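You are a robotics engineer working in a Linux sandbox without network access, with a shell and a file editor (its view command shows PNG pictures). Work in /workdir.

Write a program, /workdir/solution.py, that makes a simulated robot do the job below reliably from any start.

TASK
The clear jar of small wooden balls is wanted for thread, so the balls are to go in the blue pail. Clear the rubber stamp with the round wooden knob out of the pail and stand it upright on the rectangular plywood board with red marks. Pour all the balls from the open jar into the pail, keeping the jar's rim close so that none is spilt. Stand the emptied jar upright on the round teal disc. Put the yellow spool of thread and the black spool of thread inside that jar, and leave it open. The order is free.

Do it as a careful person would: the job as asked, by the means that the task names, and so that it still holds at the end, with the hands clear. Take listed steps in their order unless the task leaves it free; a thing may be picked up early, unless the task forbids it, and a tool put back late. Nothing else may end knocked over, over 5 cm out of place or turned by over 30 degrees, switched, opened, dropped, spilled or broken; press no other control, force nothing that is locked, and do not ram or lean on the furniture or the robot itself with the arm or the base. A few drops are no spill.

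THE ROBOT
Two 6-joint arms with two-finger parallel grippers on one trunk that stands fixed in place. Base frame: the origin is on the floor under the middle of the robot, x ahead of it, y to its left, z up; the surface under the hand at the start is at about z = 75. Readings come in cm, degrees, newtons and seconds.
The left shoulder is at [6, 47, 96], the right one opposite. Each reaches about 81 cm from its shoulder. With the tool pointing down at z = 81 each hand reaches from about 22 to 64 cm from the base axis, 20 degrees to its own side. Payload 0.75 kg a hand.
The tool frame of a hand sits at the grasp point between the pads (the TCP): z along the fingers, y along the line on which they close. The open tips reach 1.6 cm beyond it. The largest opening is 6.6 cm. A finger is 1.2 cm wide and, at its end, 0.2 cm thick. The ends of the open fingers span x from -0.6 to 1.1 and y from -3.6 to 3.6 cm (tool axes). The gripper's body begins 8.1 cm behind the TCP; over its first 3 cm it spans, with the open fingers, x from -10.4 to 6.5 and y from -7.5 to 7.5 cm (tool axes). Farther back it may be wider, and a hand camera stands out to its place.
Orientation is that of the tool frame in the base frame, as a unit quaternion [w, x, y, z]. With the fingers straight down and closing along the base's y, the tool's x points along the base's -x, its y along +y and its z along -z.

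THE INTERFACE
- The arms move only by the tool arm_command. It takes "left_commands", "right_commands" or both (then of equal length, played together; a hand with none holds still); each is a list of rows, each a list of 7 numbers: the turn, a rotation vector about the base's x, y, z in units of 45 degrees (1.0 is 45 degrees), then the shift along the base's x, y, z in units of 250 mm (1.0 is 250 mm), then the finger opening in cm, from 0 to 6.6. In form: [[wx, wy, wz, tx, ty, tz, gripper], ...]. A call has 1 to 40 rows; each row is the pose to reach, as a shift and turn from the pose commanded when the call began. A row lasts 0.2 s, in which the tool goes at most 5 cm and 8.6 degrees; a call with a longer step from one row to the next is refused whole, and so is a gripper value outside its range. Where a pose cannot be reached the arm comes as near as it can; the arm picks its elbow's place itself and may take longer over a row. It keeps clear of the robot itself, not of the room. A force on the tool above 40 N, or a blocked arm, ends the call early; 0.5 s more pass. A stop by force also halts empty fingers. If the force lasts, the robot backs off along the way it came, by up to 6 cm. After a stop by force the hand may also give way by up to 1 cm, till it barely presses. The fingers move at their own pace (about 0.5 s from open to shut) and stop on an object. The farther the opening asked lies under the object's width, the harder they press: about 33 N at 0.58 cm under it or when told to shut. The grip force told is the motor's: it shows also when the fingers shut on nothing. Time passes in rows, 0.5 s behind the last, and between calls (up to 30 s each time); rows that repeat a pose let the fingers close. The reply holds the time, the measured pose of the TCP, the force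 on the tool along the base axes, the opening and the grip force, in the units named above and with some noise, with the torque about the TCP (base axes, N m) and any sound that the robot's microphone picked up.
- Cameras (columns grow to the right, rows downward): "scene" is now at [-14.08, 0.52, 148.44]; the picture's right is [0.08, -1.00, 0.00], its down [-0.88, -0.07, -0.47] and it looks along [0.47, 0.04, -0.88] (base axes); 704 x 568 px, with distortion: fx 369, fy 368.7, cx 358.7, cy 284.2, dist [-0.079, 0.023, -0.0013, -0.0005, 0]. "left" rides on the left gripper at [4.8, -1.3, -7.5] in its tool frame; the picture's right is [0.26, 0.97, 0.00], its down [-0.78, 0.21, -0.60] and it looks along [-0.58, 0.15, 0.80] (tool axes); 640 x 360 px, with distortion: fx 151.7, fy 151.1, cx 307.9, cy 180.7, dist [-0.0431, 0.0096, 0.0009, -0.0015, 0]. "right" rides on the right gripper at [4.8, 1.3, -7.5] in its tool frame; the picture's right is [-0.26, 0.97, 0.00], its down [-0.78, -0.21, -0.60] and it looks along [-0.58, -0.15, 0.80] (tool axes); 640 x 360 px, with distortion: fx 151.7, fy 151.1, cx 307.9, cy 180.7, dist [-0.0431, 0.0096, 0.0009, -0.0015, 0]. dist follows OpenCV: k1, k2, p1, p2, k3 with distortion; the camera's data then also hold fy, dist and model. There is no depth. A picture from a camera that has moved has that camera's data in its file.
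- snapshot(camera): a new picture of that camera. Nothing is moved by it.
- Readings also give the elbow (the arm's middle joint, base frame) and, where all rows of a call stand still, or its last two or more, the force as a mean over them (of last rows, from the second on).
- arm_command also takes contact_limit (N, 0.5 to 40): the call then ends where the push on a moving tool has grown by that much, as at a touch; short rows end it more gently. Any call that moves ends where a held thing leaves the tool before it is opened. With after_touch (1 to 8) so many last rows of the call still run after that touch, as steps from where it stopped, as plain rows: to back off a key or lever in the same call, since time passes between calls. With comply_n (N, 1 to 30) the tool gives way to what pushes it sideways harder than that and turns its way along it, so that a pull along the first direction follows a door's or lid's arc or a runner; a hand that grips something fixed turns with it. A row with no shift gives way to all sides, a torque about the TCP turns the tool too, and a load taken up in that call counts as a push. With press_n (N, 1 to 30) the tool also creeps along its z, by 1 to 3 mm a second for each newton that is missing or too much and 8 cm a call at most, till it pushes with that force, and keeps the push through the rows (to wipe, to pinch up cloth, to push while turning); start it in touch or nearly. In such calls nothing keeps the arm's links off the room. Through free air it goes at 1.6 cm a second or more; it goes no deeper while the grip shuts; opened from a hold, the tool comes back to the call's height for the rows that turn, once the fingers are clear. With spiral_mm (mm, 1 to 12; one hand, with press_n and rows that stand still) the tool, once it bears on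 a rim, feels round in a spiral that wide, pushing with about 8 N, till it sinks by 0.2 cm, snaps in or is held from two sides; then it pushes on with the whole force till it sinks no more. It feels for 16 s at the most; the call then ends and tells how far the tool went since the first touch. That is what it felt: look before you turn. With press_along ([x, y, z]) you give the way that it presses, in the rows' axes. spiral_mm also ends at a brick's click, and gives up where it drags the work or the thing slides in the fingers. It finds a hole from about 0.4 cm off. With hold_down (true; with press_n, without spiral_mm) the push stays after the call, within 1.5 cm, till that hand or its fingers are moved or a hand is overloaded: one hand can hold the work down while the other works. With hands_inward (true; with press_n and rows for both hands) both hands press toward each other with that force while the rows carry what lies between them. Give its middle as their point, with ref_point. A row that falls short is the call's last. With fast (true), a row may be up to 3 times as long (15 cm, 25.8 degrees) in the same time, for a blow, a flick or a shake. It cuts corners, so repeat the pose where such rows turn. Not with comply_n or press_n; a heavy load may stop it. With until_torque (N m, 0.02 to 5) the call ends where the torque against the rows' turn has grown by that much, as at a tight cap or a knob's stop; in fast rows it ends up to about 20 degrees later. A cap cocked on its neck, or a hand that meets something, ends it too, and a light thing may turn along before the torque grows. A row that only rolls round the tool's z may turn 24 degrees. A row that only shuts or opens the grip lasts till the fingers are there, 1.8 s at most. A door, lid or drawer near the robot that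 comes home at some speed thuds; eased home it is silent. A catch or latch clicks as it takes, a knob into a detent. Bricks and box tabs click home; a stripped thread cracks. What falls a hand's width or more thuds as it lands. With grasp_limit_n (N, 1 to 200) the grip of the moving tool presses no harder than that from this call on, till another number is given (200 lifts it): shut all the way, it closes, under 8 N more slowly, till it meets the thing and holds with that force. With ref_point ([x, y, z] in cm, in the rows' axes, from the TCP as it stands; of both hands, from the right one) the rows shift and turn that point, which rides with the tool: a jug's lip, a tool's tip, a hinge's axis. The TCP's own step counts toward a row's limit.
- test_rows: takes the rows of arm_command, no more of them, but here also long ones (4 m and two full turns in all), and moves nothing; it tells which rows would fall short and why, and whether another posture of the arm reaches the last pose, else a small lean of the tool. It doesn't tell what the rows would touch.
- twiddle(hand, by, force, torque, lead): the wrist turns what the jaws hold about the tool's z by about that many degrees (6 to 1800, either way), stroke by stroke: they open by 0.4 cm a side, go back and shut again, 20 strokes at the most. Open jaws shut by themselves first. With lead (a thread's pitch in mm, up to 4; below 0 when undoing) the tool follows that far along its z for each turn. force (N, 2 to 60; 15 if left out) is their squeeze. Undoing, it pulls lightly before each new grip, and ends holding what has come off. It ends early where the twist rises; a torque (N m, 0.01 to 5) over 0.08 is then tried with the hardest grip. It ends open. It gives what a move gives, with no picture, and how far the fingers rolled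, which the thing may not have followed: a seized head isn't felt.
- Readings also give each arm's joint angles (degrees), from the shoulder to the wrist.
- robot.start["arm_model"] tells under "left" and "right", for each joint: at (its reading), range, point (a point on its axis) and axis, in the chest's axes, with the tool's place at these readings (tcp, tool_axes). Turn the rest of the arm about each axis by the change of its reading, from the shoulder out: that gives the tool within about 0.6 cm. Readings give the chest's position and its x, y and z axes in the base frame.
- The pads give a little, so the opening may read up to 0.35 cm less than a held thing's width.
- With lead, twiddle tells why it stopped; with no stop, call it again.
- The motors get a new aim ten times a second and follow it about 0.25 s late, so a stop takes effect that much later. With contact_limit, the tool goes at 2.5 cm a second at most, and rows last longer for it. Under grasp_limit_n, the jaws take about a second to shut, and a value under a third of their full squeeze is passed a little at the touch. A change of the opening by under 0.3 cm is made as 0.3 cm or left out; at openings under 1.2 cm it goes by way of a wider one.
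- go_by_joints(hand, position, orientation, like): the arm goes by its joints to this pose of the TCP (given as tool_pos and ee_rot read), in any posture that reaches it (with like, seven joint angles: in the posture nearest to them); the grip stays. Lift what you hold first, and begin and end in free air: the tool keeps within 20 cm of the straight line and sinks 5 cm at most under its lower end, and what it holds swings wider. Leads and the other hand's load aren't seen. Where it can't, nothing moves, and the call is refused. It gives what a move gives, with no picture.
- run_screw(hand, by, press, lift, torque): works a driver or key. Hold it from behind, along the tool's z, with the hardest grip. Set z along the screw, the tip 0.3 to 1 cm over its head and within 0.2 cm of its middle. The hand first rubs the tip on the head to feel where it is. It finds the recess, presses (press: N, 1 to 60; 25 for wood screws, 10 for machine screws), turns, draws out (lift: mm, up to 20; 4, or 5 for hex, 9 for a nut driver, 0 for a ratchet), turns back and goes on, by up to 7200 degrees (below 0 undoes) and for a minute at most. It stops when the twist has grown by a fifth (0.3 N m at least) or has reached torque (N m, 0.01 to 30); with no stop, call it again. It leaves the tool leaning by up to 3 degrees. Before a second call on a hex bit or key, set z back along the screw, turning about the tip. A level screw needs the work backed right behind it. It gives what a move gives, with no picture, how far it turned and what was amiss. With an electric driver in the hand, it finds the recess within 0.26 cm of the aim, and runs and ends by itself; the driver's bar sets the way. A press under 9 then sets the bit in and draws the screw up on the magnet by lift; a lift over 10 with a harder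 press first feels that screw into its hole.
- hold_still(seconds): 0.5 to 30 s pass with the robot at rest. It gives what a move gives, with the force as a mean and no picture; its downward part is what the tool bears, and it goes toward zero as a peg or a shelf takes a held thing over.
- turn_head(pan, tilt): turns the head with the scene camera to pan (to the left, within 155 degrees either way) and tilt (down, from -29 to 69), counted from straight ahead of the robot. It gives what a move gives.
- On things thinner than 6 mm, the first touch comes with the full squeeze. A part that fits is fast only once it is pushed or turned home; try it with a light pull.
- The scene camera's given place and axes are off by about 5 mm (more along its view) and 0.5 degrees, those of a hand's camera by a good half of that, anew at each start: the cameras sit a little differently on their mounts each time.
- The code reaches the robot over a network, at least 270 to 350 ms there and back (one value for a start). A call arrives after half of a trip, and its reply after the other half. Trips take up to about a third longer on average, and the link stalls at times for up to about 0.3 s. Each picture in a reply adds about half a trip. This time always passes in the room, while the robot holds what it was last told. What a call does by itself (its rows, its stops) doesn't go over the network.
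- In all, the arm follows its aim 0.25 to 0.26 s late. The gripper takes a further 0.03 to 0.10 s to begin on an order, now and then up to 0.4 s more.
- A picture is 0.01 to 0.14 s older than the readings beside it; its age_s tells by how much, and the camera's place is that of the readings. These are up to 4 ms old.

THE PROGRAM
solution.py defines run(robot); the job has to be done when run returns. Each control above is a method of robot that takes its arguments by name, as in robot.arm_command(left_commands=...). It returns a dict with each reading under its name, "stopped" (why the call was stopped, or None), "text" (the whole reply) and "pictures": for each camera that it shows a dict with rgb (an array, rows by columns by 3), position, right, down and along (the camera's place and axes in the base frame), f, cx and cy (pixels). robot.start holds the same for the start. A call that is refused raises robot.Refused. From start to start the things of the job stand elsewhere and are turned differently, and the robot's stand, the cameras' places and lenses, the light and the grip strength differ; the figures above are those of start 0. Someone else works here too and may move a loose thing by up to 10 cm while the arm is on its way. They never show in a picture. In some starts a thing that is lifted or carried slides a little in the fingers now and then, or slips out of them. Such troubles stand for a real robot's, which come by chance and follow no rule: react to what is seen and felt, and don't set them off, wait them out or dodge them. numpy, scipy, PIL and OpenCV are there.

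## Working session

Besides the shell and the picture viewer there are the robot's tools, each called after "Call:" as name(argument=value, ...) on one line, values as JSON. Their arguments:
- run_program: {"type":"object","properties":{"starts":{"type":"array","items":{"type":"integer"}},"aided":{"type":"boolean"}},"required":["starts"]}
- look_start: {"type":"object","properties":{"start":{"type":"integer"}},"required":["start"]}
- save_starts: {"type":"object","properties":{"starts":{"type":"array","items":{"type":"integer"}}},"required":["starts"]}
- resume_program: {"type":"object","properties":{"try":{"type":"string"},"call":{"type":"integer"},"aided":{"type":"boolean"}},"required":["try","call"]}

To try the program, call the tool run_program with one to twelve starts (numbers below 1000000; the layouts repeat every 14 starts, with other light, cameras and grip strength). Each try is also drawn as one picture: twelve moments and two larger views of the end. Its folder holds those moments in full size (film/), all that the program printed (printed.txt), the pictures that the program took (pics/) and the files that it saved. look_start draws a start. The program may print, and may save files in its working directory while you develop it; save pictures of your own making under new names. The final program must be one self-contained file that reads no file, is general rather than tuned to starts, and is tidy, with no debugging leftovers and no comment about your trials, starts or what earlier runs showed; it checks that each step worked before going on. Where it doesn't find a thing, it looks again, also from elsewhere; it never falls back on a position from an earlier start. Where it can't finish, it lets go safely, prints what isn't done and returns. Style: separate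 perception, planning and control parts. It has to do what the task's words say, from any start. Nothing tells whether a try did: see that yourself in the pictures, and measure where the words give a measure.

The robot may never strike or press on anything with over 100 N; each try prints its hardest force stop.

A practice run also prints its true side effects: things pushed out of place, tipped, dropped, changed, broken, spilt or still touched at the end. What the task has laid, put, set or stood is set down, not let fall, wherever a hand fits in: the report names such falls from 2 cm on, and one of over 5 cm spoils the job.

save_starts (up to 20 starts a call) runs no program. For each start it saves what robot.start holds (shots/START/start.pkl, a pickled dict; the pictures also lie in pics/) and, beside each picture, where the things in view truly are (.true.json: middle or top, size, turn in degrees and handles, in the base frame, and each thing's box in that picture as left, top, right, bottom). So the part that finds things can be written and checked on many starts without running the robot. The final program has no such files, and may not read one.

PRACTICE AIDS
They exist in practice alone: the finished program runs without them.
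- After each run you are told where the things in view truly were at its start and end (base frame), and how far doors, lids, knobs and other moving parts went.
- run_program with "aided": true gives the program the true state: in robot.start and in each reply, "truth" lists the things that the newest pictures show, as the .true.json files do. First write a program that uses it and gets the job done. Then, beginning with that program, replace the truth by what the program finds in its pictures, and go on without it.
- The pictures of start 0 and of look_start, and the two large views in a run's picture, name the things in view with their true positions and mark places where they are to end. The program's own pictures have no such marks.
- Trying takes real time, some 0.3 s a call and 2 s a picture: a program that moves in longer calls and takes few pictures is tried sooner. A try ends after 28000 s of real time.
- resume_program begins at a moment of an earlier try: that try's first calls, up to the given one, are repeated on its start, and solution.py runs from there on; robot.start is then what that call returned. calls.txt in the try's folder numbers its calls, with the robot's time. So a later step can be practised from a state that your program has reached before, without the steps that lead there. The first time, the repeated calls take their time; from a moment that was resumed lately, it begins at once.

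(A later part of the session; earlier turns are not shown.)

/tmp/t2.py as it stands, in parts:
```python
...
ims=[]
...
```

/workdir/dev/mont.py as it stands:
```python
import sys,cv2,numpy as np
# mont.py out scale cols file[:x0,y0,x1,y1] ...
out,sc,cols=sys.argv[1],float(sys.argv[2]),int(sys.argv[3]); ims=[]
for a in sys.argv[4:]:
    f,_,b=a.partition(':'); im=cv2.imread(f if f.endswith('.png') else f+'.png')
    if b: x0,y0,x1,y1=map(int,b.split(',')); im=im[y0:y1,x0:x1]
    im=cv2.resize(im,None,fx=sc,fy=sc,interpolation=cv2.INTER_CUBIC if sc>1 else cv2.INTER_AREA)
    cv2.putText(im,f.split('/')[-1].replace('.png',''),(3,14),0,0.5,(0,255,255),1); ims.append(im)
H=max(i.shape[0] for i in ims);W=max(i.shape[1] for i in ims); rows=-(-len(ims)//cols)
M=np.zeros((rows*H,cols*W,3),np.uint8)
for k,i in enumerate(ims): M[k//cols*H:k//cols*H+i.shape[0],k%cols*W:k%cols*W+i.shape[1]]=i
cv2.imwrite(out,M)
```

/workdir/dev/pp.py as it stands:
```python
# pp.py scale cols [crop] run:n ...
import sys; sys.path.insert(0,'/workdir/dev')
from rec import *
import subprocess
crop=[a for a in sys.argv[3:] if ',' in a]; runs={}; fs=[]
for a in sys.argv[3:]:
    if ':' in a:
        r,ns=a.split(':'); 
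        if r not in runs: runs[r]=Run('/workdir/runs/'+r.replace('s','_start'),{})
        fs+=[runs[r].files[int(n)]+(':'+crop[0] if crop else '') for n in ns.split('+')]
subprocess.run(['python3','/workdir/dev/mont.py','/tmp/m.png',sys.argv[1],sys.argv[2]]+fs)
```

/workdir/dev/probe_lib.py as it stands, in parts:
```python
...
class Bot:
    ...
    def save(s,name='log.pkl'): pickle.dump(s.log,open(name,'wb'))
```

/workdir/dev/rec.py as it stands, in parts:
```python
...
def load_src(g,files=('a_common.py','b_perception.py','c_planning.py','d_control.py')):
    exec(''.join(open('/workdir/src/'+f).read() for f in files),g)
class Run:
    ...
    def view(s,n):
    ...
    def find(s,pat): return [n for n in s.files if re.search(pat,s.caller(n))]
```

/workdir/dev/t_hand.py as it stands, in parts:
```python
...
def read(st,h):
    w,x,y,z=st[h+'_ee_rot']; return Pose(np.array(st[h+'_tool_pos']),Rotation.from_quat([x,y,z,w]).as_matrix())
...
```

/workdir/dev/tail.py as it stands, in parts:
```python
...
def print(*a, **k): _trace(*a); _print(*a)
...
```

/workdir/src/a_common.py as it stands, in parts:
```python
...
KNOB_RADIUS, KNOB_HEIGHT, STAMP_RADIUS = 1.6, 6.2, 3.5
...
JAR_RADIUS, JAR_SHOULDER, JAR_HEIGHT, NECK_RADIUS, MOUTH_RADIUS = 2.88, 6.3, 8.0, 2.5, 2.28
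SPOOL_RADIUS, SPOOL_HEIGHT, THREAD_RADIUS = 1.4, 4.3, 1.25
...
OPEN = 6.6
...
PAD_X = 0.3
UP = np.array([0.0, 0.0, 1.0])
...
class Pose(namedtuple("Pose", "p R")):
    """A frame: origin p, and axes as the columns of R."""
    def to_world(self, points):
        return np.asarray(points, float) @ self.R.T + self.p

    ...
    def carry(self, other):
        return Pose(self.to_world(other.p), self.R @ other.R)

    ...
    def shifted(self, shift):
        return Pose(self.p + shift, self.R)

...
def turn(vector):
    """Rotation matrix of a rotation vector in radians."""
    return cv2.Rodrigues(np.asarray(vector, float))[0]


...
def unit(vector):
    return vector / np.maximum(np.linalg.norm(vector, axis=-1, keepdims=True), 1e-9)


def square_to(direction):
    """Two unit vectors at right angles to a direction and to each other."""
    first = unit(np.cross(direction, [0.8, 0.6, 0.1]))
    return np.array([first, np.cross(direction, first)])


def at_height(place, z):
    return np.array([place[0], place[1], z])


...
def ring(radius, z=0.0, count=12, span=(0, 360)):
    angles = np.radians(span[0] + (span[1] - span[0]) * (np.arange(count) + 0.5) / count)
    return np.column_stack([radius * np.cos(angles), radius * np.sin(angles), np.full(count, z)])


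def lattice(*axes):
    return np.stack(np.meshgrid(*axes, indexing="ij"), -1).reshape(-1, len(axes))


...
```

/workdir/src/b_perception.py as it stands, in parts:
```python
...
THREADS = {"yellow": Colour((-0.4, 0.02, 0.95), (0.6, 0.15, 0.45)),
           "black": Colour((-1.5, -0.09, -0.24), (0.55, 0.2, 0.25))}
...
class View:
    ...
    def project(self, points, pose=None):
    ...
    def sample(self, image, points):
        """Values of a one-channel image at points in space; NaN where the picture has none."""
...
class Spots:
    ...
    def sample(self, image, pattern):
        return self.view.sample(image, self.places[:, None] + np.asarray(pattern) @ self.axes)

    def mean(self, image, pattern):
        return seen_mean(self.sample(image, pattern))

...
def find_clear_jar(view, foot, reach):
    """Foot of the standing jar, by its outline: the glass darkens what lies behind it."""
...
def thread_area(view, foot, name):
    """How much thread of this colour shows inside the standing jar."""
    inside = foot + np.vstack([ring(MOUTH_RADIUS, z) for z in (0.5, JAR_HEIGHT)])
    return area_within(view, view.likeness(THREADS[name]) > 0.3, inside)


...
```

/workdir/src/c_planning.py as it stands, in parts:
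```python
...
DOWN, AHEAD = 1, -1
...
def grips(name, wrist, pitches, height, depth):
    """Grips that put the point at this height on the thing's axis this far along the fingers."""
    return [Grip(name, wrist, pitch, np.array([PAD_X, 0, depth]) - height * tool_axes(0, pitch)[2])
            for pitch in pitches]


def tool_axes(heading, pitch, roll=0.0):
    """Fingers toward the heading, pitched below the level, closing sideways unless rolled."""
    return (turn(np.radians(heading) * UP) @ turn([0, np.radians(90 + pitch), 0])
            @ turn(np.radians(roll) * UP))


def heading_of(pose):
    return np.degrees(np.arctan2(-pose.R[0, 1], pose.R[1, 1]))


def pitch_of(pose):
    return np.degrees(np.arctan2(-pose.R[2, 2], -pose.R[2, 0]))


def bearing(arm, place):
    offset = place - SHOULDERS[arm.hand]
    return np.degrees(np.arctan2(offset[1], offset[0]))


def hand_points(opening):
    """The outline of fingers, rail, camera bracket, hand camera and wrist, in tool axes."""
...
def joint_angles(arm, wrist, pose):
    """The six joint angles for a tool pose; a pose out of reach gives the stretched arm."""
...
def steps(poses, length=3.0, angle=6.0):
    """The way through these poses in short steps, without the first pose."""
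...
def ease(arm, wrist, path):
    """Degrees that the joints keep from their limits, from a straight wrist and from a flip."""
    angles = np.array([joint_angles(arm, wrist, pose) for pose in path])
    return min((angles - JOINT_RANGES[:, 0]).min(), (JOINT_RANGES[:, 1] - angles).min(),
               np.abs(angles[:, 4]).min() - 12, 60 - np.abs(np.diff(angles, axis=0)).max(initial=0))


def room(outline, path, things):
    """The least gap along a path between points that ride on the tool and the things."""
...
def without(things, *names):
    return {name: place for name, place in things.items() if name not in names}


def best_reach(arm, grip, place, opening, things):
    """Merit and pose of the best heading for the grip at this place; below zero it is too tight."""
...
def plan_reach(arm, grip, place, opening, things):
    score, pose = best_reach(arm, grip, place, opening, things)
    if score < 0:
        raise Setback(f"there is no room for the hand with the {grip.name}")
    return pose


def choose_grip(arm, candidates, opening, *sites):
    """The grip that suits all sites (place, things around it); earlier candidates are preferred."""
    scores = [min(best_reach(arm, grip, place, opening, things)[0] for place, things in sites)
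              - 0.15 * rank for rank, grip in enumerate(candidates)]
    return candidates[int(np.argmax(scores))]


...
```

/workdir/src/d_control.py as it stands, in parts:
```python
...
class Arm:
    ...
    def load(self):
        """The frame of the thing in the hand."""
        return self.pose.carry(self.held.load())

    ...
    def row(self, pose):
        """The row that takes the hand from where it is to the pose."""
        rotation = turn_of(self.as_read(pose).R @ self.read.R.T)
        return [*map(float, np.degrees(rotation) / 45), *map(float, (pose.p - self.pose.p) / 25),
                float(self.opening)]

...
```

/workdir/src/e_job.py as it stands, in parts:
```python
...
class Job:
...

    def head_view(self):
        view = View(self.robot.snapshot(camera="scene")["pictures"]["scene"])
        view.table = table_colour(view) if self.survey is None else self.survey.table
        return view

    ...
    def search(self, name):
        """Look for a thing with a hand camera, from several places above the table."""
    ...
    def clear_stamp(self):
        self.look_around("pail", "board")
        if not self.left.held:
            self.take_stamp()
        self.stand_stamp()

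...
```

View /tmp/m.png

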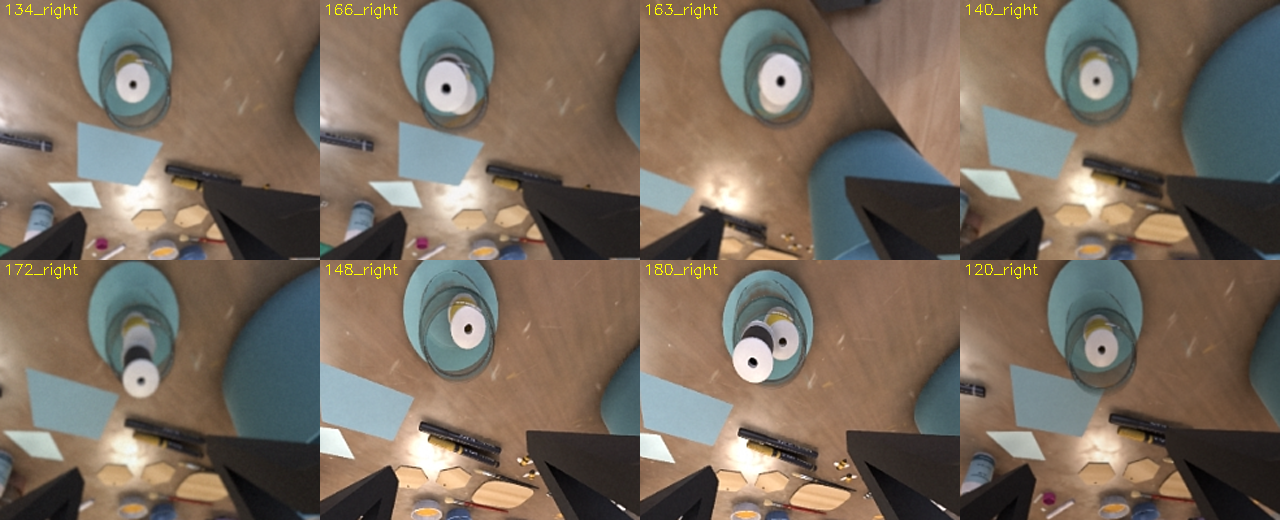

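```bash
cd /workdir && cat > dev/fake.py <<'E'
import sys; sys.path.insert(0,'/workdir/dev')
from rec import *
class Fake:
    def __init__(s,g,hand,error=None):
        s.g=g; s.hand=hand; s.error=np.zeros(6) if error is None else error
        s.mount=g['Pose'](np.array([4.8,1.3 if hand=='right' else -1.3,-7.5]),np.eye(3))
    def as_read(s,pose): return s.g['Pose'](pose.p-s.error[3:],s.g['turn'](s.error[:3]).T@pose.R)
E
cat > /tmp/t.py <<'E'
import sys; sys.path.insert(0,'/workdir/dev')
from fake import *
load_src(globals()); np.set_printoptions(suppress=True,precision=1,linewidth=200)
arm=Fake(globals(),'right')
T={'pail': [39.9, 17.9], 'board': [35.7, 40.8], 'disc': [44.0, -6.3], 'jar': [48.0, -16.0], 'yellow': [31.5, -9.8], 'black': [41.4, -18.2], 'stamp': [35.8, 40.9]}
T={k:np.array(v+[75.]) for k,v in T.items()}
JAR_GRIPS = grips("jar", AHEAD, (30, 35, 40), 4.7, -0.5)
foot=T['jar'];others=without(T,'jar')
for g in JAR_GRIPS:
    s,p=best_reach(arm,g,foot,OPEN,others); print(g.pitch,s,heading_of(p)-bearing(arm,foot), best_reach(arm,g,T['disc'],OPEN,others)[0])
grip=choose_grip(arm,JAR_GRIPS,OPEN,(foot,others),(T['disc'],others))
pose=plan_reach(arm,grip,foot,OPEN,others); goal=pose.shifted(-10*pose.R[:,2]+3*UP)
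print(grip.pitch,joint_angles(arm,AHEAD,pose),joint_angles(arm,AHEAD,goal))
start=Pose(np.array([44.,-47,102]),tool_axes(0,5)); print(joint_angles(arm,AHEAD,start))
for pitch in (40,30,20,10,0):
    across=[Pose(at_height(e.p,102),tool_axes(heading_of(e),min(pitch_of(e),pitch))) for e in (start,goal)]
    P=steps([start,*across,goal]); A=np.array([joint_angles(arm,AHEAD,p) for p in P]); print(pitch,ease(arm,AHEAD,P),A.min(0),A.max(0))
# head check of thread
for s in (10,12,13,15,16,17,20,21):
    r=Run(f'/workdir/runs/010_start{s}',globals()); ns=r.find('head_view'); 
    import re
    jar=[float(x) for x in re.findall(r"'jar': \[([-\d.]+), ([-\d.]+)\]",open(r.path+'/trace.txt').read())[-1]]
    out=[]
    for n in ns[-5:]:
        v=r.view(n); j=find_clear_jar(v,np.array(jar+[75.5]),1.5); out.append((n,round(float(v.score),2),[round(thread_area(v,np.array(jar+[75.5]),k),1) for k in THREADS]))
    print(s,str(out).replace('np.float64',''))
E
python3 /tmp/t.py
```

```text
30 1.6135540002900086 70.0 2.721896381086599
35 1.8217855351740626 80.00000000000001 2.4288518326288395
40 1.8580526354148788 80.00000000000001 2.4504062531117996
35 [  19.    53.7   72.7 -122.8  -75.2   55.6] [  10.3   47.3   66.6 -128.1  -88.7   61.5]
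[  0.  -13.8 153.3  -0.  -44.5  -0. ]
40 4.088954432521803 [  -8.   -13.8   54.6 -128.1 -100.9   -0. ] [ 10.3  47.3 153.3  -0.  -42.3  77.4]
30 3.278348523653449 [  -8.5  -13.8   55.5 -128.1 -101.7   -0. ] [ 10.3  47.3 153.3  -0.  -43.   76.2]
20 1.3437890324685355 [  -9.3  -13.8   57.4 -128.1 -103.7   -0. ] [ 10.3  47.3 153.3  -0.  -44.1  73.8]
10 -0.9948971013749315 [  -9.9  -13.8   59.2 -128.1 -106.    -0. ] [ 10.3  47.3 153.3  -0.  -44.5  71.8]
0 -3.71202496074298 [ -10.2   -9.7   61.  -128.1 -108.7   -0. ] [ 10.3  48.  154.7  -0.  -55.   70. ]
10 [(76, -0.0, [(0.0), (0.0)]), (91, 0.15, [(0.0), (0.0)]), (129, 0.15, [(1.8), (0.0)]), (136, 0.15, [(1.8), (0.0)]), (165, 0.15, [(1.3), (3.6)])]
12 [(28, 0.0, [(0.0), (0.0)]), (58, 0.0, [(0.0), (0.0)]), (71, 0.16, [(0.0), (0.0)]), (101, 0.16, [(2.4), (0.0)]), (128, 0.13, [(2.8), (4.3)])]
13 [(116, 0.15, [(3.0), (0.0)]), (117, 0.15, [(3.0), (0.0)]), (144, 0.11, [(3.0), (3.4)]), (145, 0.11, [(3.0), (3.7)]), (146, 0.11, [(3.0), (3.7)])]
15 [(28, 0.02, [(0.0), (0.0)]), (59, 0.02, [(0.0), (0.0)]), (75, 0.15, [(0.0), (0.0)]), (113, 0.15, [(2.6), (0.0)]), (147, 0.14, [(2.6), (3.7)])]
16 [(73, 0.16, [(0.0), (0.0)]), (107, 0.16, [(2.2), (0.0)]), (138, 0.13, [(1.3), (2.2)]), (139, 0.13, [(1.5), (2.5)]), (140, 0.13, [(1.3), (2.2)])]
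17 [(83, 0.15, [(0.0), (0.0)]), (91, 0.15, [(0.0), (0.0)]), (118, 0.15, [(2.7), (0.0)]), (119, 0.15, [(2.7), (0.0)]), (146, 0.15, [(2.6), (4.3)])]
20 [(85, 0.16, [(0.0), (0.0)]), (93, 0.16, [(0.0), (0.0)]), (125, 0.16, [(2.8), (0.0)]), (126, 0.16, [(2.7), (0.0)]), (154, 0.13, [(2.9), (4.2)])]
21 [(58, 0.03, [(0.0), (0.0)]), (72, 0.14, [(0.0), (0.0)]), (80, 0.14, [(0.0), (0.0)]), (114, 0.14, [(2.3), (0.0)]), (141, 0.12, [(2.3), (3.0)])]
```

```bash
cd /workdir && grep "snapshot left" runs/010_start14/trace.txt | cut -d' ' -f1 | tr '\n' ' '; python3 dev/pp.py 2.0 3 200,0,413,180 009s8:23+26+29 010s14:22+25+28 2>&1 | tail -1; python3 -c "
import json,glob
for t in json.load(open(sorted(glob.glob('shots/0/pics/*scene.true.json'))[0]))['things'] if isinstance(json.load(open(sorted(glob.glob('shots/0/pics/*scene.true.json'))[0])),dict) else json.load(open(sorted(glob.glob('shots/0/pics/*scene.true.json'))[0])):
    if any(k in str(t) for k in ('stamp','spool','ball jar','pail')): print(t)
"
```

```text
#5 #8 #11 #15 #22 #25 #28 {'name': 'price stamp', 'centre': [33.3, 2.9, 79.3], 'size': [6.2, 3.2, 7.8], 'yaw': 14.0, 'tilt': 0, 'foot_top_z': [75.4, 83.2], 'box': [352, 232, 367, 249]}
{'name': 'craft ball jar', 'centre': [44.6, -37.4, 79.0], 'size': [5.8, 5.8, 8.0], 'yaw': 88.0, 'tilt': 0, 'foot_top_z': [75.0, 83.0], 'box': [512, 197, 547, 235]}
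{'name': 'slop pail', 'centre': [33.3, 2.9, 83.5], 'size': [19.6, 19.1, 17.0], 'yaw': 14.0, 'tilt': 0, 'foot_top_z': [75.0, 92.0], 'box': [311, 172, 411, 284]}
{'name': 'thread spool', 'centre': [29.7, -14.0, 77.1], 'size': [2.8, 2.8, 4.3], 'yaw': 68.0, 'tilt': 0, 'foot_top_z': [75.0, 79.3], 'box': [427, 257, 442, 277]}
{'name': 'thread spool', 'centre': [37.5, -30.6, 77.1], 'size': [2.8, 2.8, 4.3], 'yaw': -92.0, 'tilt': 0, 'foot_top_z': [75.0, 79.3], 'box': [494, 233, 512, 253]}
{'name': 'craft ball jar lid', 'centre': [35.0, -38.0, 75.6], 'size': [5.8, 5.8, 1.3], 'yaw': -90.0, 'tilt': 0, 'foot_top_z': [75.0, 76.3], 'box': [519, 246, 546, 269]}
```

View /tmp/m.png

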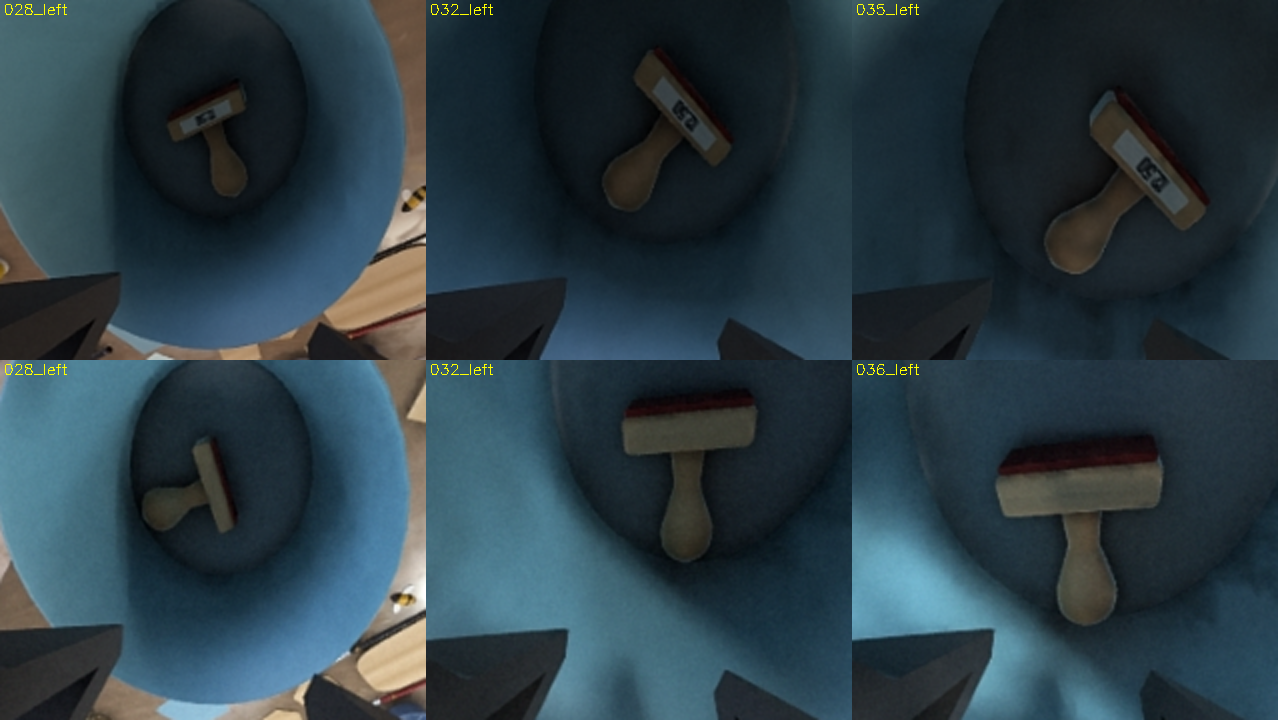

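```bash
cd /workdir && cat > /tmp/t.py <<'E'
import sys; sys.path.insert(0,'/workdir/dev')
from fake import *
load_src(globals()); np.set_printoptions(suppress=True,precision=2,linewidth=200)
r=Run('/workdir/runs/010_start14',globals()); v=r.view(28)
print(v.pose.p, v.tool.p)
# true: middle (31.6,0.2,77), rectify at z=77
c=np.array([31.8,0.4,77.0]); ims=[]
for z in (77.0,78.6):
    d=np.array([np.cos(np.radians(247)),np.sin(np.radians(247)),0]); s=np.cross(UP,d)
    a=np.arange(-6,6,0.025); P=at_height(c,z)+a[:,None,None]*d+a[None,:,None]*s
    im=np.dstack([v.sample(v.rgb[...,k],P) for k in range(3)]); im=np.clip(np.nan_to_num(im)*2,0,255).astype(np.uint8)
    for k in range(0,480,40): im[k,::4]=255; im[::4,k]=255
    ims.append(im)
cv2.imwrite('/tmp/a.png',np.hstack(ims)[...,::-1])
E
python3 /tmp/t.py; python3 dev/pp.py 0.5 3 009s0:48+51+53; python3 - <<E
from PIL import Image
a=Image.open('/tmp/a.png');b=Image.open('/tmp/m.png')
c=Image.new('RGB',(max(a.width,b.width),a.height+b.height));c.paste(a,(0,0));c.paste(b,(0,a.height));c.save('/tmp/m.png')
E
```

```text
[36.75  7.42 91.52] [33.02  1.17 85.68]
```

View /tmp/m.png

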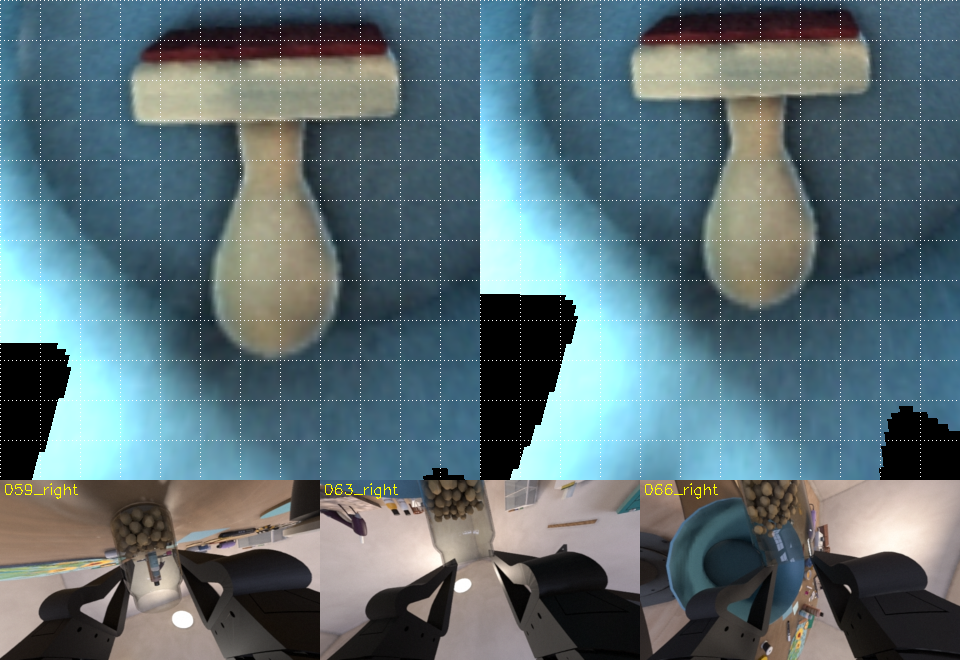

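```bash
cd /workdir && cp -r src src_v9 && cat > /tmp/shape.py <<'E'
Match = namedtuple("Match", "score pose")

def lathe(*profile):
    return np.vstack([ring(radius, z, 32) for radius, z in profile])

BODIES = {
 "stamp": [lattice([-1.6, 1.6], [-3.1, 3.1], [0.3, 1.9]), lathe((0.72, 1.9), (0.72, 3.7)),
           lathe((0.75, 3.7), (1.3, 5.2), *[(KNOB_RADIUS * np.cos(a), KNOB_HEIGHT + KNOB_RADIUS * np.sin(a)) for a in np.radians(np.arange(-20, 91, 10))])],
 "jar": [lathe(*[(JAR_RADIUS, z) for z in np.linspace(0.1, JAR_SHOULDER, 6)], (NECK_RADIUS, JAR_HEIGHT))],
 "spool": [lathe((SPOOL_RADIUS,0),(SPOOL_RADIUS,SPOOL_HEIGHT))]}

def standing(foot, heading=0.0):
    return Pose(np.asarray(foot, float), turn(np.radians(heading) * UP))

def lying(middle, heading, length):
    axes = turn(np.radians(heading) * UP) @ turn([0, np.pi / 2, 0])
    return Pose(middle - length / 2 * axes[:, 2], axes)

def outline_of(view, parts):
    """Points on the outline of a body of convex parts as this camera sees it, and their outward normals."""
    sight = unit(np.vstack(parts).mean(0) - view.pose.p)
    plane, hulls, rows = square_to(sight), [], []
    for part in sorted(parts, key=lambda part: part.mean(0) @ sight):
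        rays = part - view.pose.p
        flat = (rays @ plane.T / (rays @ sight)[:, None]).astype(np.float32)
        corners = cv2.convexHull(flat, returnPoints=False).ravel()
        loop = np.column_stack([part, flat])[np.r_[corners, corners[0]]]
        length = np.r_[0, np.cumsum(np.linalg.norm(np.diff(loop[:, 3:], axis=0), axis=1))]
        marks = np.arange(0, length[-1], 0.35 / (rays @ sight).mean())
        even = np.column_stack([np.interp(marks, length, column) for column in loop.T])
        along = unit(np.roll(even[:, 3:], -1, 0) - np.roll(even[:, 3:], 1, 0))
        rows.append(np.column_stack([even, np.column_stack([along[:, 1], -along[:, 0]]) @ plane]))
        hulls.append(flat[corners])
    free = np.array([row for k, own in enumerate(rows) for row in own
                     if all(cv2.pointPolygonTest(hull, tuple(row[3:5]), False) < 0 for j, hull in enumerate(hulls) if j != k)])
    return free[:, :3], free[:, 5:]

def any_edge(view, blur=1.0, floor=0.02):
    tint = cv2.GaussianBlur(view.tint() * [1, 3, 3], (0, 0), blur)
    down, right = np.gradient(tint, axis=(0, 1))
    slope = ((right + 1j * down) ** 2).sum(2)
    size = np.sqrt((right ** 2 + down ** 2).sum(2)) + 1e-9
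    field = slope / size / (size + floor)
    def evidence(points, normals, shifts):
        along = view.project(points + 0.05 * np.cross(normals, unit(points - view.pose.p))) - view.project(points)
        wanted = (unit(along) @ [1j, -1]) ** 2
        places = shifts[:, None] + points
        return view.sample(field.real, places) * wanted.real + view.sample(field.imag, places) * wanted.imag
    return evidence

def match_body(view, evidence, name, poses, reach, depth=0.0):
    def best(poses, span, heights):
        matches = []
        for pose in poses:
            points, normals = outline_of(view, [pose.to_world(part) for part in BODIES[name]])
            sight = points.mean(0) - view.pose.p
            shifts = lattice(span, span, heights) @ np.array([[1, 0, 0], [0, 1, 0], sight / sight[2]])
            score = np.nan_to_num(evidence(points, normals, shifts)).mean(1)
            matches.append(Match(score.max(), pose.shifted(shifts[score.argmax()])))
        return max(matches, key=lambda match: match.score)
    pose = best(poses, np.arange(-reach, reach, 0.25), [0]).pose
    middle = pose.to_world(np.vstack(BODIES[name]).mean(0) * UP)
    spun = [standing(middle, angle).carry(pose.shifted(-middle)) for angle in range(-6, 7, 3)]
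    return best(spun, np.arange(-0.48, 0.5, 0.08), np.arange(-depth, depth + 0.01, 0.3))

def draw(view, name, pose, scale=2, half=80):
    pts, _ = outline_of(view, [pose.to_world(p) for p in BODIES[name]])
    px = view.project(pts); c = px.mean(0).astype(int)
    im = np.pad(np.clip(view.rgb*1.3,0,255).astype(np.uint8), ((half,half),(half,half),(0,0)))[c[1]:c[1]+2*half, c[0]:c[0]+2*half]
    im = cv2.resize(im, None, fx=scale, fy=scale, interpolation=cv2.INTER_CUBIC)
    for p in (px - c + half + 0.5) * scale - 0.5: cv2.circle(im, tuple(np.round(p).astype(int)), 1, (0,255,0), -1)
    return im
E
cat > /tmp/t.py <<'E'
import sys,time; sys.path.insert(0,'/workdir/dev')
from fake import *
load_src(globals()); exec(open('/tmp/shape.py').read()); np.set_printoptions(suppress=True,precision=2,linewidth=200)
KNOB_RADIUS=1.55
ims=[]
def test(run,n,near,reach,floor,show=False,depth=0.9):
    r=Run('/workdir/runs/'+run,globals()); v=r.view(n); t=time.time(); ev=any_edge(v)
    a=match_body(v,ev,'stamp',[standing(at_height(near,floor),h) for h in range(0,180,12)],reach,depth)
    b=match_body(v,ev,'stamp',[lying(at_height(near,floor+1.6),h,7.8) for h in range(0,360,12)],reach,depth)
    print(run,n,'stand %.2f'%a.score,a.pose.p,'lie %.2f'%b.score,b.pose.to_world([0,0,3.9]),b.pose.R[:2,2],'%.1fs'%(time.time()-t))
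    if show: ims.append(draw(v,'stamp',max(a,b,key=lambda m:m.score).pose,2,60))
for n in (22,25,28): test('010_start14',n,(33,2.5),5,75.4,n!=25)
for n in (23,26,29): test('009_start8',n,(42.7,6.7),5,75.4,n!=26)
test('010_start10',5,(42,12),5,75.4,1);test('010_start10',11,(42,12),1.5,75.4,1)
test('010_start13',11,(32.6,2),1.5,75.4);test('010_start17',12,(42,2),1.5,75.4);test('010_start19',11,(40.5,8),1.5,75.4)
test('010_start19',47,(40,8.7),5,75.4)
test('010_start19',42,(46.4,35.9),1.5,75.6,1);test('010_start19',33,(45.9,36),4,75.6)
test('010_start19',45,(45.9,35.7),2,75.6,1,0);test('010_start19',18,(45.9,35.7),2,75.6,0,0)
cv2.imwrite('/tmp/m.png',np.vstack([np.hstack(ims[:4]),np.hstack(ims[4:8])])[...,::-1])
E
python3 /tmp/t.py
```

```text
010_start14 22 stand 0.49 [35.48  0.91 75.1 ] lie 0.83 [32.86  1.63 77.  ] [-0.36 -0.93] 0.7s
010_start14 25 stand 0.41 [33.8   3.38 76.  ] lie 0.85 [33.    1.39 76.7 ] [-0.36 -0.93] 0.6s
010_start14 28 stand 0.53 [33.4   2.72 76.  ] lie 0.84 [33.05  1.33 76.4 ] [-0.36 -0.93] 0.7s
009_start8 23 stand 0.55 [45.76  6.7  74.5 ] lie 0.86 [44.06  6.5  76.4 ] [ 0.98 -0.21] 0.6s
009_start8 26 stand 0.50 [45.3   6.99 74.5 ] lie 0.86 [43.89  6.48 76.1 ] [ 0.98 -0.21] 0.7s
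009_start8 29 stand 0.44 [42.05  7.02 76.  ] lie 0.84 [43.88  6.54 76.1 ] [ 0.98 -0.21] 0.7s
010_start10 5 stand 0.84 [42.98 12.   74.5 ] lie 0.41 [44.37 13.03 77.3 ] [-0.16 -0.99] 0.6s
010_start10 11 stand 0.81 [43.12 12.22 74.8 ] lie 0.31 [42.1  11.55 76.4 ] [0.26 0.97] 0.2s
010_start13 11 stand 0.82 [33.02  2.75 74.8 ] lie 0.36 [34.27  2.91 76.1 ] [-0.74  0.67] 0.2s
010_start17 12 stand 0.76 [43.19  2.3  74.5 ] lie 0.31 [42.86  0.64 77.6 ] [1. 0.] 0.2s
010_start19 11 stand 0.82 [40.34  8.04 74.8 ] lie 0.28 [41.82  9.02 76.1 ] [-0.74  0.67] 0.2s
010_start19 47 stand 0.34 [34.77  7.38 75.4 ] lie 0.26 [44.37 13.21 76.7 ] [ 0.05 -1.  ] 0.6s
010_start19 42 stand 0.60 [45.98 34.97 74.7 ] lie 0.35 [45.54 34.59 78.1 ] [1.   0.05] 0.2s
010_start19 33 stand 0.50 [43.47 40.37 74.7 ] lie 0.36 [45.1  39.18 77.2 ] [ 0.05 -1.  ] 0.4s
010_start19 45 stand 0.42 [45.65 34.95 75.6 ] lie 0.31 [46.42 36.3  77.2 ] [-0.54 -0.84] 0.2s
010_start19 18 stand 0.17 [44.58 33.22 75.6 ] lie 0.23 [45.14 37.46 77.2 ] [-0.63  0.78] 0.2s
```

View /tmp/m.png

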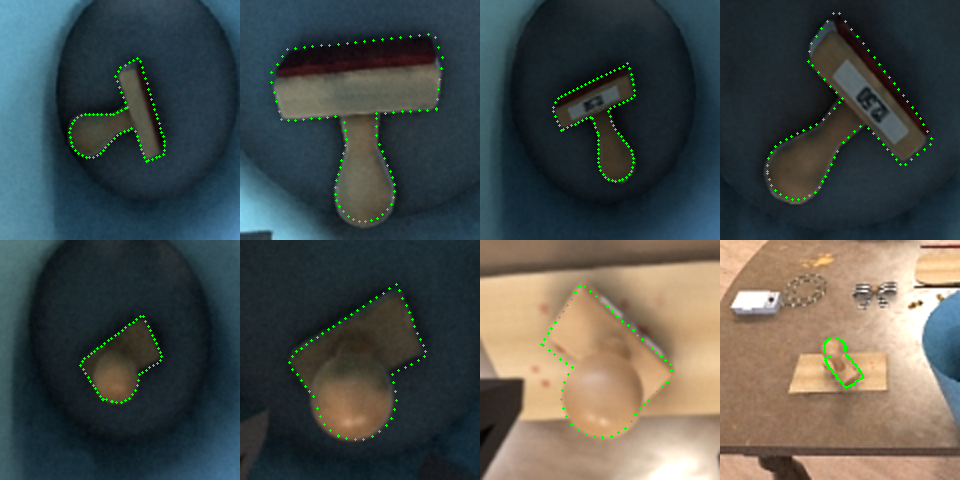

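```bash
cd /workdir && cat > /tmp/t.py <<'E'
import sys,time,re; sys.path.insert(0,'/workdir/dev')
from fake import *
load_src(globals()); KNOB_RADIUS=1.55; exec(open('/tmp/shape.py').read()); np.set_printoptions(suppress=True,precision=2,linewidth=200)
BODIES['stamp'][0]=np.vstack([lattice([-1.55,1.55],[-2.85,2.85],[0.45,1.85]),lattice([-1.35,1.35],[-3.05,3.05],[0.45,1.85]),lattice([-1.4,1.4],[-2.85,2.85],[0.05])])
for run in sorted(glob.glob('runs/009*')+glob.glob('runs/010*')):
    r=Run('/workdir/'+run,globals()); tr=open(run+'/trace.txt').read(); out=[]
    pail=[float(x) for x in re.findall(r"'pail': \[([-\d.]+), ([-\d.]+)\]",tr)[0]]
    for n in r.find('take_stamp')[:4]:
        v=r.view(n); a=match_body(v,any_edge(v),'stamp',[standing(np.array(pail+[75.4]),h) for h in range(0,180,12)],2,1.5)
        out.append('%.2f d%.0f z%+.1f'%(a.score,v.pose.p[2]-79,a.pose.p[2]-75.4))
    m=re.search(r"#(\d+) [^\n]*\n   . stamp at \[ *([-\d.]+) +([-\d.]+)",tr)
    if m:
        n=int(m[1]); f=np.array([float(m[2]),float(m[3]),75.6]); v=r.view(n); ev=any_edge(v)
        a=match_body(v,ev,'stamp',[standing(f,h) for h in range(0,180,12)],1.5,1.5)
        b=match_body(v,ev,'stamp',[lying(f+1.6*UP,h,7.8) for h in range(0,360,12)],5,0)
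        out.append('BOARD %.2f z%+.1f (lie %.2f)'%(a.score,a.pose.p[2]-75.6,b.score))
        hs=r.find('head_view')
        for k in (hs[0],[h for h in hs if h>n][0]):
            v=r.view(k); out.append('H %.2f'%match_body(v,any_edge(v,0.6),'stamp',[standing(f,h) for h in range(0,180,12)],1.5,0).score)
    print(run[5:].replace('_start','s'),' | '.join(out))
E
python3 /tmp/t.py
```

```text
009s0 0.84 d28 z+0.3 | 0.89 d19 z-0.3 | 0.83 d13 z-0.3 | 0.66 d10 z-0.3 | BOARD 0.58 z-0.3 (lie 0.34) | H 0.20 | H 0.42
009s3 0.87 d29 z-0.6 | 0.89 d19 z-0.6 | 0.82 d14 z-0.6 | 0.59 d10 z-0.3 | BOARD 0.55 z-0.3 (lie 0.31) | H 0.20 | H 0.48
009s5 0.87 d28 z-0.3 | 0.88 d20 z-0.6 | 0.85 d14 z-0.3 | 0.63 d11 z-0.3 | BOARD 0.60 z-0.6 (lie 0.23) | H 0.16 | H 0.45
009s6 0.86 d30 z+0.0 | 0.87 d19 z-0.3 | 0.83 d13 z-0.3 | 0.60 d10 z+0.0 | BOARD 0.57 z-0.6 (lie 0.42) | H 0.28 | H 0.44
009s7 0.83 d28 z-0.6 | 0.81 d19 z-0.6 | 0.77 d13 z-0.6 | 0.57 d10 z-0.3 | BOARD 0.59 z-0.3 (lie 0.28) | H 0.42 | H 0.45
009s8 0.88 d30 z+0.3 | 0.90 d19 z-0.3 | 0.84 d13 z-0.3 | 0.60 d10 z-0.3
010s10 0.86 d28 z+0.0 | 0.87 d19 z-0.3 | 0.83 d13 z-0.3 | 0.87 d29 z-0.6 | BOARD 0.60 z-0.6 (lie 0.31) | H 0.33 | H 0.38
010s11 0.86 d28 z-0.6 | 0.81 d19 z-0.6 | 0.81 d13 z-0.6 | 0.55 d10 z-0.3 | BOARD 0.58 z-0.9 (lie 0.37) | H 0.29 | H 0.54
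010s12 0.81 d29 z+0.0 | 0.83 d19 z+0.0 | 0.82 d13 z-0.3 | 0.66 d10 z-0.3 | BOARD 0.57 z-0.3 (lie 0.28) | H 0.16 | H 0.45
010s13 0.89 d28 z+0.3 | 0.84 d19 z-0.3 | 0.84 d13 z-0.3 | 0.88 d28 z-0.3 | BOARD 0.60 z-0.3 (lie 0.26) | H 0.44 | H 0.48
010s14 0.81 d29 z+0.6 | 0.86 d20 z-0.6 | 0.84 d14 z-0.3 | 0.65 d11 z-0.3
010s15 0.87 d28 z-0.9 | 0.88 d19 z-0.6 | 0.85 d13 z-0.6 | 0.68 d10 z-0.6 | BOARD 0.62 z-0.6 (lie 0.37) | H 0.33 | H 0.56
010s16 0.89 d28 z+0.6 | 0.90 d18 z-0.3 | 0.83 d13 z-0.3 | 0.64 d10 z-0.3 | BOARD 0.59 z-0.9 (lie 0.36) | H 0.24 | H 0.36
010s17 0.86 d29 z-1.2 | 0.87 d18 z-0.6 | 0.79 d12 z-0.6 | 0.89 d29 z-0.9 | BOARD 0.52 z-0.9 (lie 0.37) | H 0.20 | H 0.48
010s18 0.89 d29 z-0.6 | 0.87 d19 z-0.9 | 0.75 d13 z-0.6 | 0.52 d10 z-0.6 | BOARD 0.57 z+0.0 (lie 0.38) | H 0.40 | H 0.36
010s19 0.88 d28 z+0.3 | 0.86 d19 z+0.0 | 0.85 d13 z-0.3 | 0.66 d10 z+0.0 | BOARD 0.62 z-0.9 (lie 0.29) | H 0.15 | H 0.41
010s20 0.89 d29 z-0.3 | 0.84 d19 z-0.6 | 0.81 d14 z-0.6 | 0.62 d10 z-0.3 | BOARD 0.58 z+0.0 (lie 0.37) | H 0.29 | H 0.46
010s21 0.82 d28 z-0.6 | 0.78 d19 z-0.6 | 0.80 d13 z-0.6 | 0.61 d10 z-0.6 | BOARD 0.58 z-0.3 (lie 0.31) | H 0.42 | H 0.49
```

```bash
cd /workdir && cat > /tmp/t2.py <<'E'
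import sys,time,re; sys.path.insert(0,'/workdir/dev')
from fake import *
load_src(globals()); np.set_printoptions(suppress=True,precision=1,linewidth=200)
out=hand_points(5.0); body=out[out[:,2]<-3]
print('gap by radius r (rows) lateral 0, 0.5; best pitch')
for r in (0,1,2,3,4,5,6):
    row=[]
    for z,lat in ((77.0,0),(77.0,0.6),(77.6,0)):
        best=max((room(body,[Pose(np.array([40+r,lat,z])-tool_axes(0,p)@[PAD_X,0,0.9],tool_axes(0,p))],{'pail':np.array([40,0,75.])}),p) for p in range(44,90,3))
        row.append('%.1f@%d'%best)
    print(r,row)
for pail in ((33,3),(42,2),(47,12),(36,17.5)):
  for hand in ('left','right'):
    arm=Fake(globals(),hand); s=''
    for az in range(-180,180,15):
        c=np.array([*pail,77.]); k=c+4.5*tool_axes(az,0)[:,2]; R=tool_axes(az,62); P=Pose(k-R@[PAD_X,0,0.9],R)
        e=ease(arm,DOWN,steps([P.shifted(17*UP),P])); s+=' .' if e<0 else '%2d'%min(e,9)
    print(pail,hand[0],s)
E
python3 /tmp/t2.py
```

```text
gap by radius r (rows) lateral 0, 0.5; best pitch
0 ['0.4@83', '0.3@83', '0.3@83']
1 ['0.3@86', '0.2@65', '0.3@86']
2 ['0.7@68', '0.3@74', '0.7@68']
3 ['0.6@62', '0.3@65', '0.7@62']
4 ['0.8@59', '0.3@71', '0.8@59']
5 ['0.7@56', '0.4@56', '0.9@56']
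6 ['0.4@53', '0.4@53', '0.6@53']
(33, 3) l  9 9 9 9 9 9 9 9 9 9 9 9 9 9 9 9 9 9 9 9 . 6 9 9
(33, 3) r  . . . . . . . . . . 5 9 9 9 9 9 9 9 9 9 9 9 7 .
(42, 2) l  . . . 4 9 9 9 9 9 9 9 9 9 9 5 . . . . . . . . .
(42, 2) r  . . . . . . . . . . . . . 6 9 9 9 9 7 . . . . .
(47, 12) l  . 7 9 9 9 9 9 9 9 9 9 9 9 9 9 9 9 9 4 . . . . .
(47, 12) r  . . . . . . . . . . . . . . . . . . . . . . . .
(36, 17.5) l  9 9 9 9 9 9 9 8 0 . 0 7 9 9 9 9 9 9 9 9 5 . 5 9
(36, 17.5) r  . . . . . . . . . . . . . . . . . . . . . . . .
```

```bash
cd /workdir && cat > /tmp/t2.py <<'E'
import sys,time,re; sys.path.insert(0,'/workdir/dev')
from fake import *
load_src(globals()); np.set_printoptions(suppress=True,precision=1,linewidth=200)
out=hand_points(5.0)
print('heading rel. bearing -180..165 step 15; rows: (grasp pitch -> final)')
for place in ((32,30),(40,25),(40,40),(50,35),(50,20),(30,45)):
    arm=Fake(globals(),'left'); c=np.array([*place,76.6]); b=bearing(arm,c)
    for q,f in ((125,35),(115,25),(48,138),(55,145)):
        s=''
        for az in range(-180,180,15):
            P=Pose(c,tool_axes(b+az,q)); Q=Pose(c+10*UP,tool_axes(b+az,f))
            path=steps([P.shifted(6*UP),P,P.shifted(10*UP),Q,Q.shifted(-5.4*UP)])
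            e=ease(arm,DOWN,path); s+=' .' if e<0 else '%2d'%min(e,9)
        print(place,'%3d'%q,s,'room %.1f'%room(out,[P,Q.shifted(-5.4*UP)],{}))
E
python3 /tmp/t2.py
```

```text
heading rel. bearing -180..165 step 15; rows: (grasp pitch -> final)
(32, 30) 125  . 1 8 9 9 9 9 9 9 9 1 . . . 1 9 9 9 9 9 9 9 8 1 room 0.1
(32, 30) 115  . . 3 9 9 9 9 9 9 0 . . . . . 0 9 9 9 9 9 9 3 . room 0.0
(32, 30)  48  . 1 8 9 9 9 9 9 9 9 2 . . . 2 9 9 9 9 9 9 9 8 1 room -0.2
(32, 30)  55  . 2 9 9 9 9 9 9 9 9 9 1 . 1 9 9 9 9 9 9 9 9 9 2 room -0.2
(40, 25) 125  . . 6 9 9 9 9 9 9 9 9 1 . 1 9 9 9 9 9 9 9 9 6 . room 0.1
(40, 25) 115  . . . 5 9 9 9 9 9 9 5 . . . 5 9 9 9 9 9 9 5 . . room 0.0
(40, 25)  48  . 1 9 9 9 9 9 9 9 9 9 2 . 2 9 9 9 9 9 9 9 9 9 1 room -0.2
(40, 25)  55  . 1 9 9 9 9 9 9 9 9 6 . . . 6 9 9 9 9 9 9 9 9 1 room -0.2
(40, 40) 125  . 0 9 9 9 9 9 9 9 9 7 . . . 7 9 9 9 9 9 9 9 9 0 room 0.1
(40, 40) 115  . . 3 9 9 9 9 9 9 6 . . . . . 6 9 9 9 9 9 9 3 . room 0.0
(40, 40)  48  . 1 9 9 9 9 9 9 9 9 9 1 . 1 9 9 9 9 9 9 9 9 9 1 room -0.2
(40, 40)  55  . 1 9 9 9 9 9 9 9 9 9 0 . 0 9 9 9 9 9 9 9 9 9 1 room -0.2
(50, 35) 125  . . . 3 9 9 9 9 9 9 9 2 . 2 9 9 9 9 9 9 9 3 . . room -3.1
(50, 35) 115  . . . . 3 9 9 9 9 9 9 1 . 1 9 9 9 9 9 9 3 . . . room -5.6
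(50, 35)  48  . 0 4 8 9 9 9 9 9 9 1 . . . 1 9 9 9 9 9 9 8 4 0 room -2.3
(50, 35)  55  . 2 9 9 9 9 9 9 9 3 . . . . . 3 9 9 9 9 9 9 9 2 room -0.3
(50, 20) 125  . . . . . 4 9 9 3 . . . . . . . 3 9 9 4 . . . . room -1.4
(50, 20) 115  . . . . . . 8 9 9 6 . . . . . 6 9 9 8 . . . . . room -3.9
(50, 20)  48  . . . . . 6 9 8 . . . . . . . . . 8 9 6 . . . . room -0.4
(50, 20)  55  . . . . 3 9 9 4 . . . . . . . . . 4 9 9 3 . . . room -0.2
(30, 45) 125  . 0 5 9 9 9 9 9 7 . . . . . . . 7 9 9 9 9 9 5 0 room 0.1
(30, 45) 115  . . 4 7 9 9 9 5 . . . . . . . . . 5 9 9 9 7 4 . room 0.0
(30, 45)  48  . 0 4 9 9 9 9 9 5 . . . . . . . 5 9 9 9 9 9 4 0 room -0.2
(30, 45)  55  . 0 5 9 9 9 9 9 9 5 . . . . . 5 9 9 9 9 9 9 5 0 room -0.2
```

```bash
cd /workdir && cat > /tmp/t.py <<'E'
import sys,time,re; sys.path.insert(0,'/workdir/dev')
from fake import *
load_src(globals()); np.set_printoptions(suppress=True,precision=2,linewidth=200)
true={10:(0,.5),12:(.5,.2),13:(0,0),15:(-1,0),16:(-1,.3),17:(-.1,0),20:(-.9,-.7),21:(-.1,0)}
A=lambda s:np.array([float(x) for x in s.split()])
for s,t in true.items():
    tr=open(f'runs/010_start{s}/trace.txt').read().replace('np.float64','')
    d=re.findall(r"\. disc (None|\[[^\]]*\]) (\S+) Circle\(centre=array\(\[([^\]]*)\]\), scale=\((\S+)\), support=\((\S+)\)\) \[([^\]]*)\] \[([^\]]*)\]",tr)
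    j=re.findall(r"jar at \[([^\]]*)\] \[([^\]]*)\]",tr)[0]
    c=[A(x[2].replace(',',' ')) for x in d]; rg=[A(x[5]) for x in d]; sv=A(d[0][6])
    print(s,'true off',t,'survey-seen',(sv-c[0])[:2],'survey-ranged',(sv-rg[0]),'sup %.2f'%float(d[0][4]),'after: jar-disc',(A(j[1])-c[1])[:2],'foot-survey',(A(j[0])-sv)[:2])
for run in sorted(glob.glob('runs/009*')+glob.glob('runs/010*')):
    tr=open(run+'/trace.txt').read(); r=Run('/workdir/'+run,globals()); o=[]
    for n,a,b in re.findall(r"#(\d+) [^\n]*\n   . jar clear \[([^\]]*)\] \S+\n   . jar sides \[([^\]]*)\]",tr):
        v=r.view(int(n)); o.append(str(((A(a)-A(b))@tool_axes(heading_of(v.tool),0))[[2,1]]))
    if o: print(run[5:],*o,end=' ; ')
E
python3 /tmp/t.py
```

```text
10 true off (0, 0.5) survey-seen [-0.78 -1.04] survey-ranged [-0.58 -0.43 -0.47] sup 0.69 after: jar-disc [-0.5   0.27] foot-survey [0.17 0.18]
12 true off (0.5, 0.2) survey-seen [ 0.03 -0.15] survey-ranged [ 0.21  0.06 -0.2 ] sup 0.83 after: jar-disc [0.45 0.23] foot-survey [0.26 0.11]
13 true off (0, 0) survey-seen [-0.05  0.04] survey-ranged [ 0.23  0.21 -0.22] sup 0.68 after: jar-disc [0.14 0.28] foot-survey [0.11 0.25]
15 true off (-1, 0) survey-seen [-1.74 -0.91] survey-ranged [-1.73 -1.13  0.17] sup 0.67 after: jar-disc [ 0.29 -0.31] foot-survey [0.03 0.21]
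16 true off (-1, 0.3) survey-seen [-0.19  0.91] survey-ranged [-1.07  0.02  1.13] sup 0.53 after: jar-disc [1.13 2.19] foot-survey [0.12 0.27]
17 true off (-0.1, 0) survey-seen [0.09 0.13] survey-ranged [-0.25 -0.11  0.28] sup 1.00 after: jar-disc [0.59 0.37] foot-survey [0.17 0.18]
20 true off (-0.9, -0.7) survey-seen [-0.05 -0.13] survey-ranged [ 0.19  0.04 -0.29] sup 0.40 after: jar-disc [-0.76 -0.51] foot-survey [0.28 0.18]
21 true off (-0.1, 0) survey-seen [0.28 0.2 ] survey-ranged [0.03 0.1  0.19] sup 0.79 after: jar-disc [0.17 0.03] foot-survey [0.31 0.16]
009_start0 [-0.21 -0.  ] [-0.19 -0.03] ; 009_start3 [-0.11 -0.01] [ 0.03 -0.08] ; 009_start5 [-0.1  -0.02] [-0.28  0.02] ; 009_start6 [ 0.12 -0.01] [0.04 0.05] ; 009_start7 [-0.05 -0.04] [ 0.1  -0.01] ; 010_start10 [ 0.08 -0.08] [-0.23  0.06] ; 010_start11 [ 0.45 -0.03] [ 0.15 -0.05] ; 010_start12 [-0.49  0.16] [ 0.1 -0.1] ; 010_start13 [-0.31  0.03] [-0.24  0.12] ; 010_start15 [-0.36  0.06] [0.07 0.06] ; 010_start16 [-0.48  0.08] [-0.13 -0.  ] ; 010_start17 [-0.44 -0.02] [0.07 0.04] ; 010_start20 [0.35 0.03] [0.03 0.02] ; 010_start21 [-0.27  0.03] [-0.18  0.02] ; 
```

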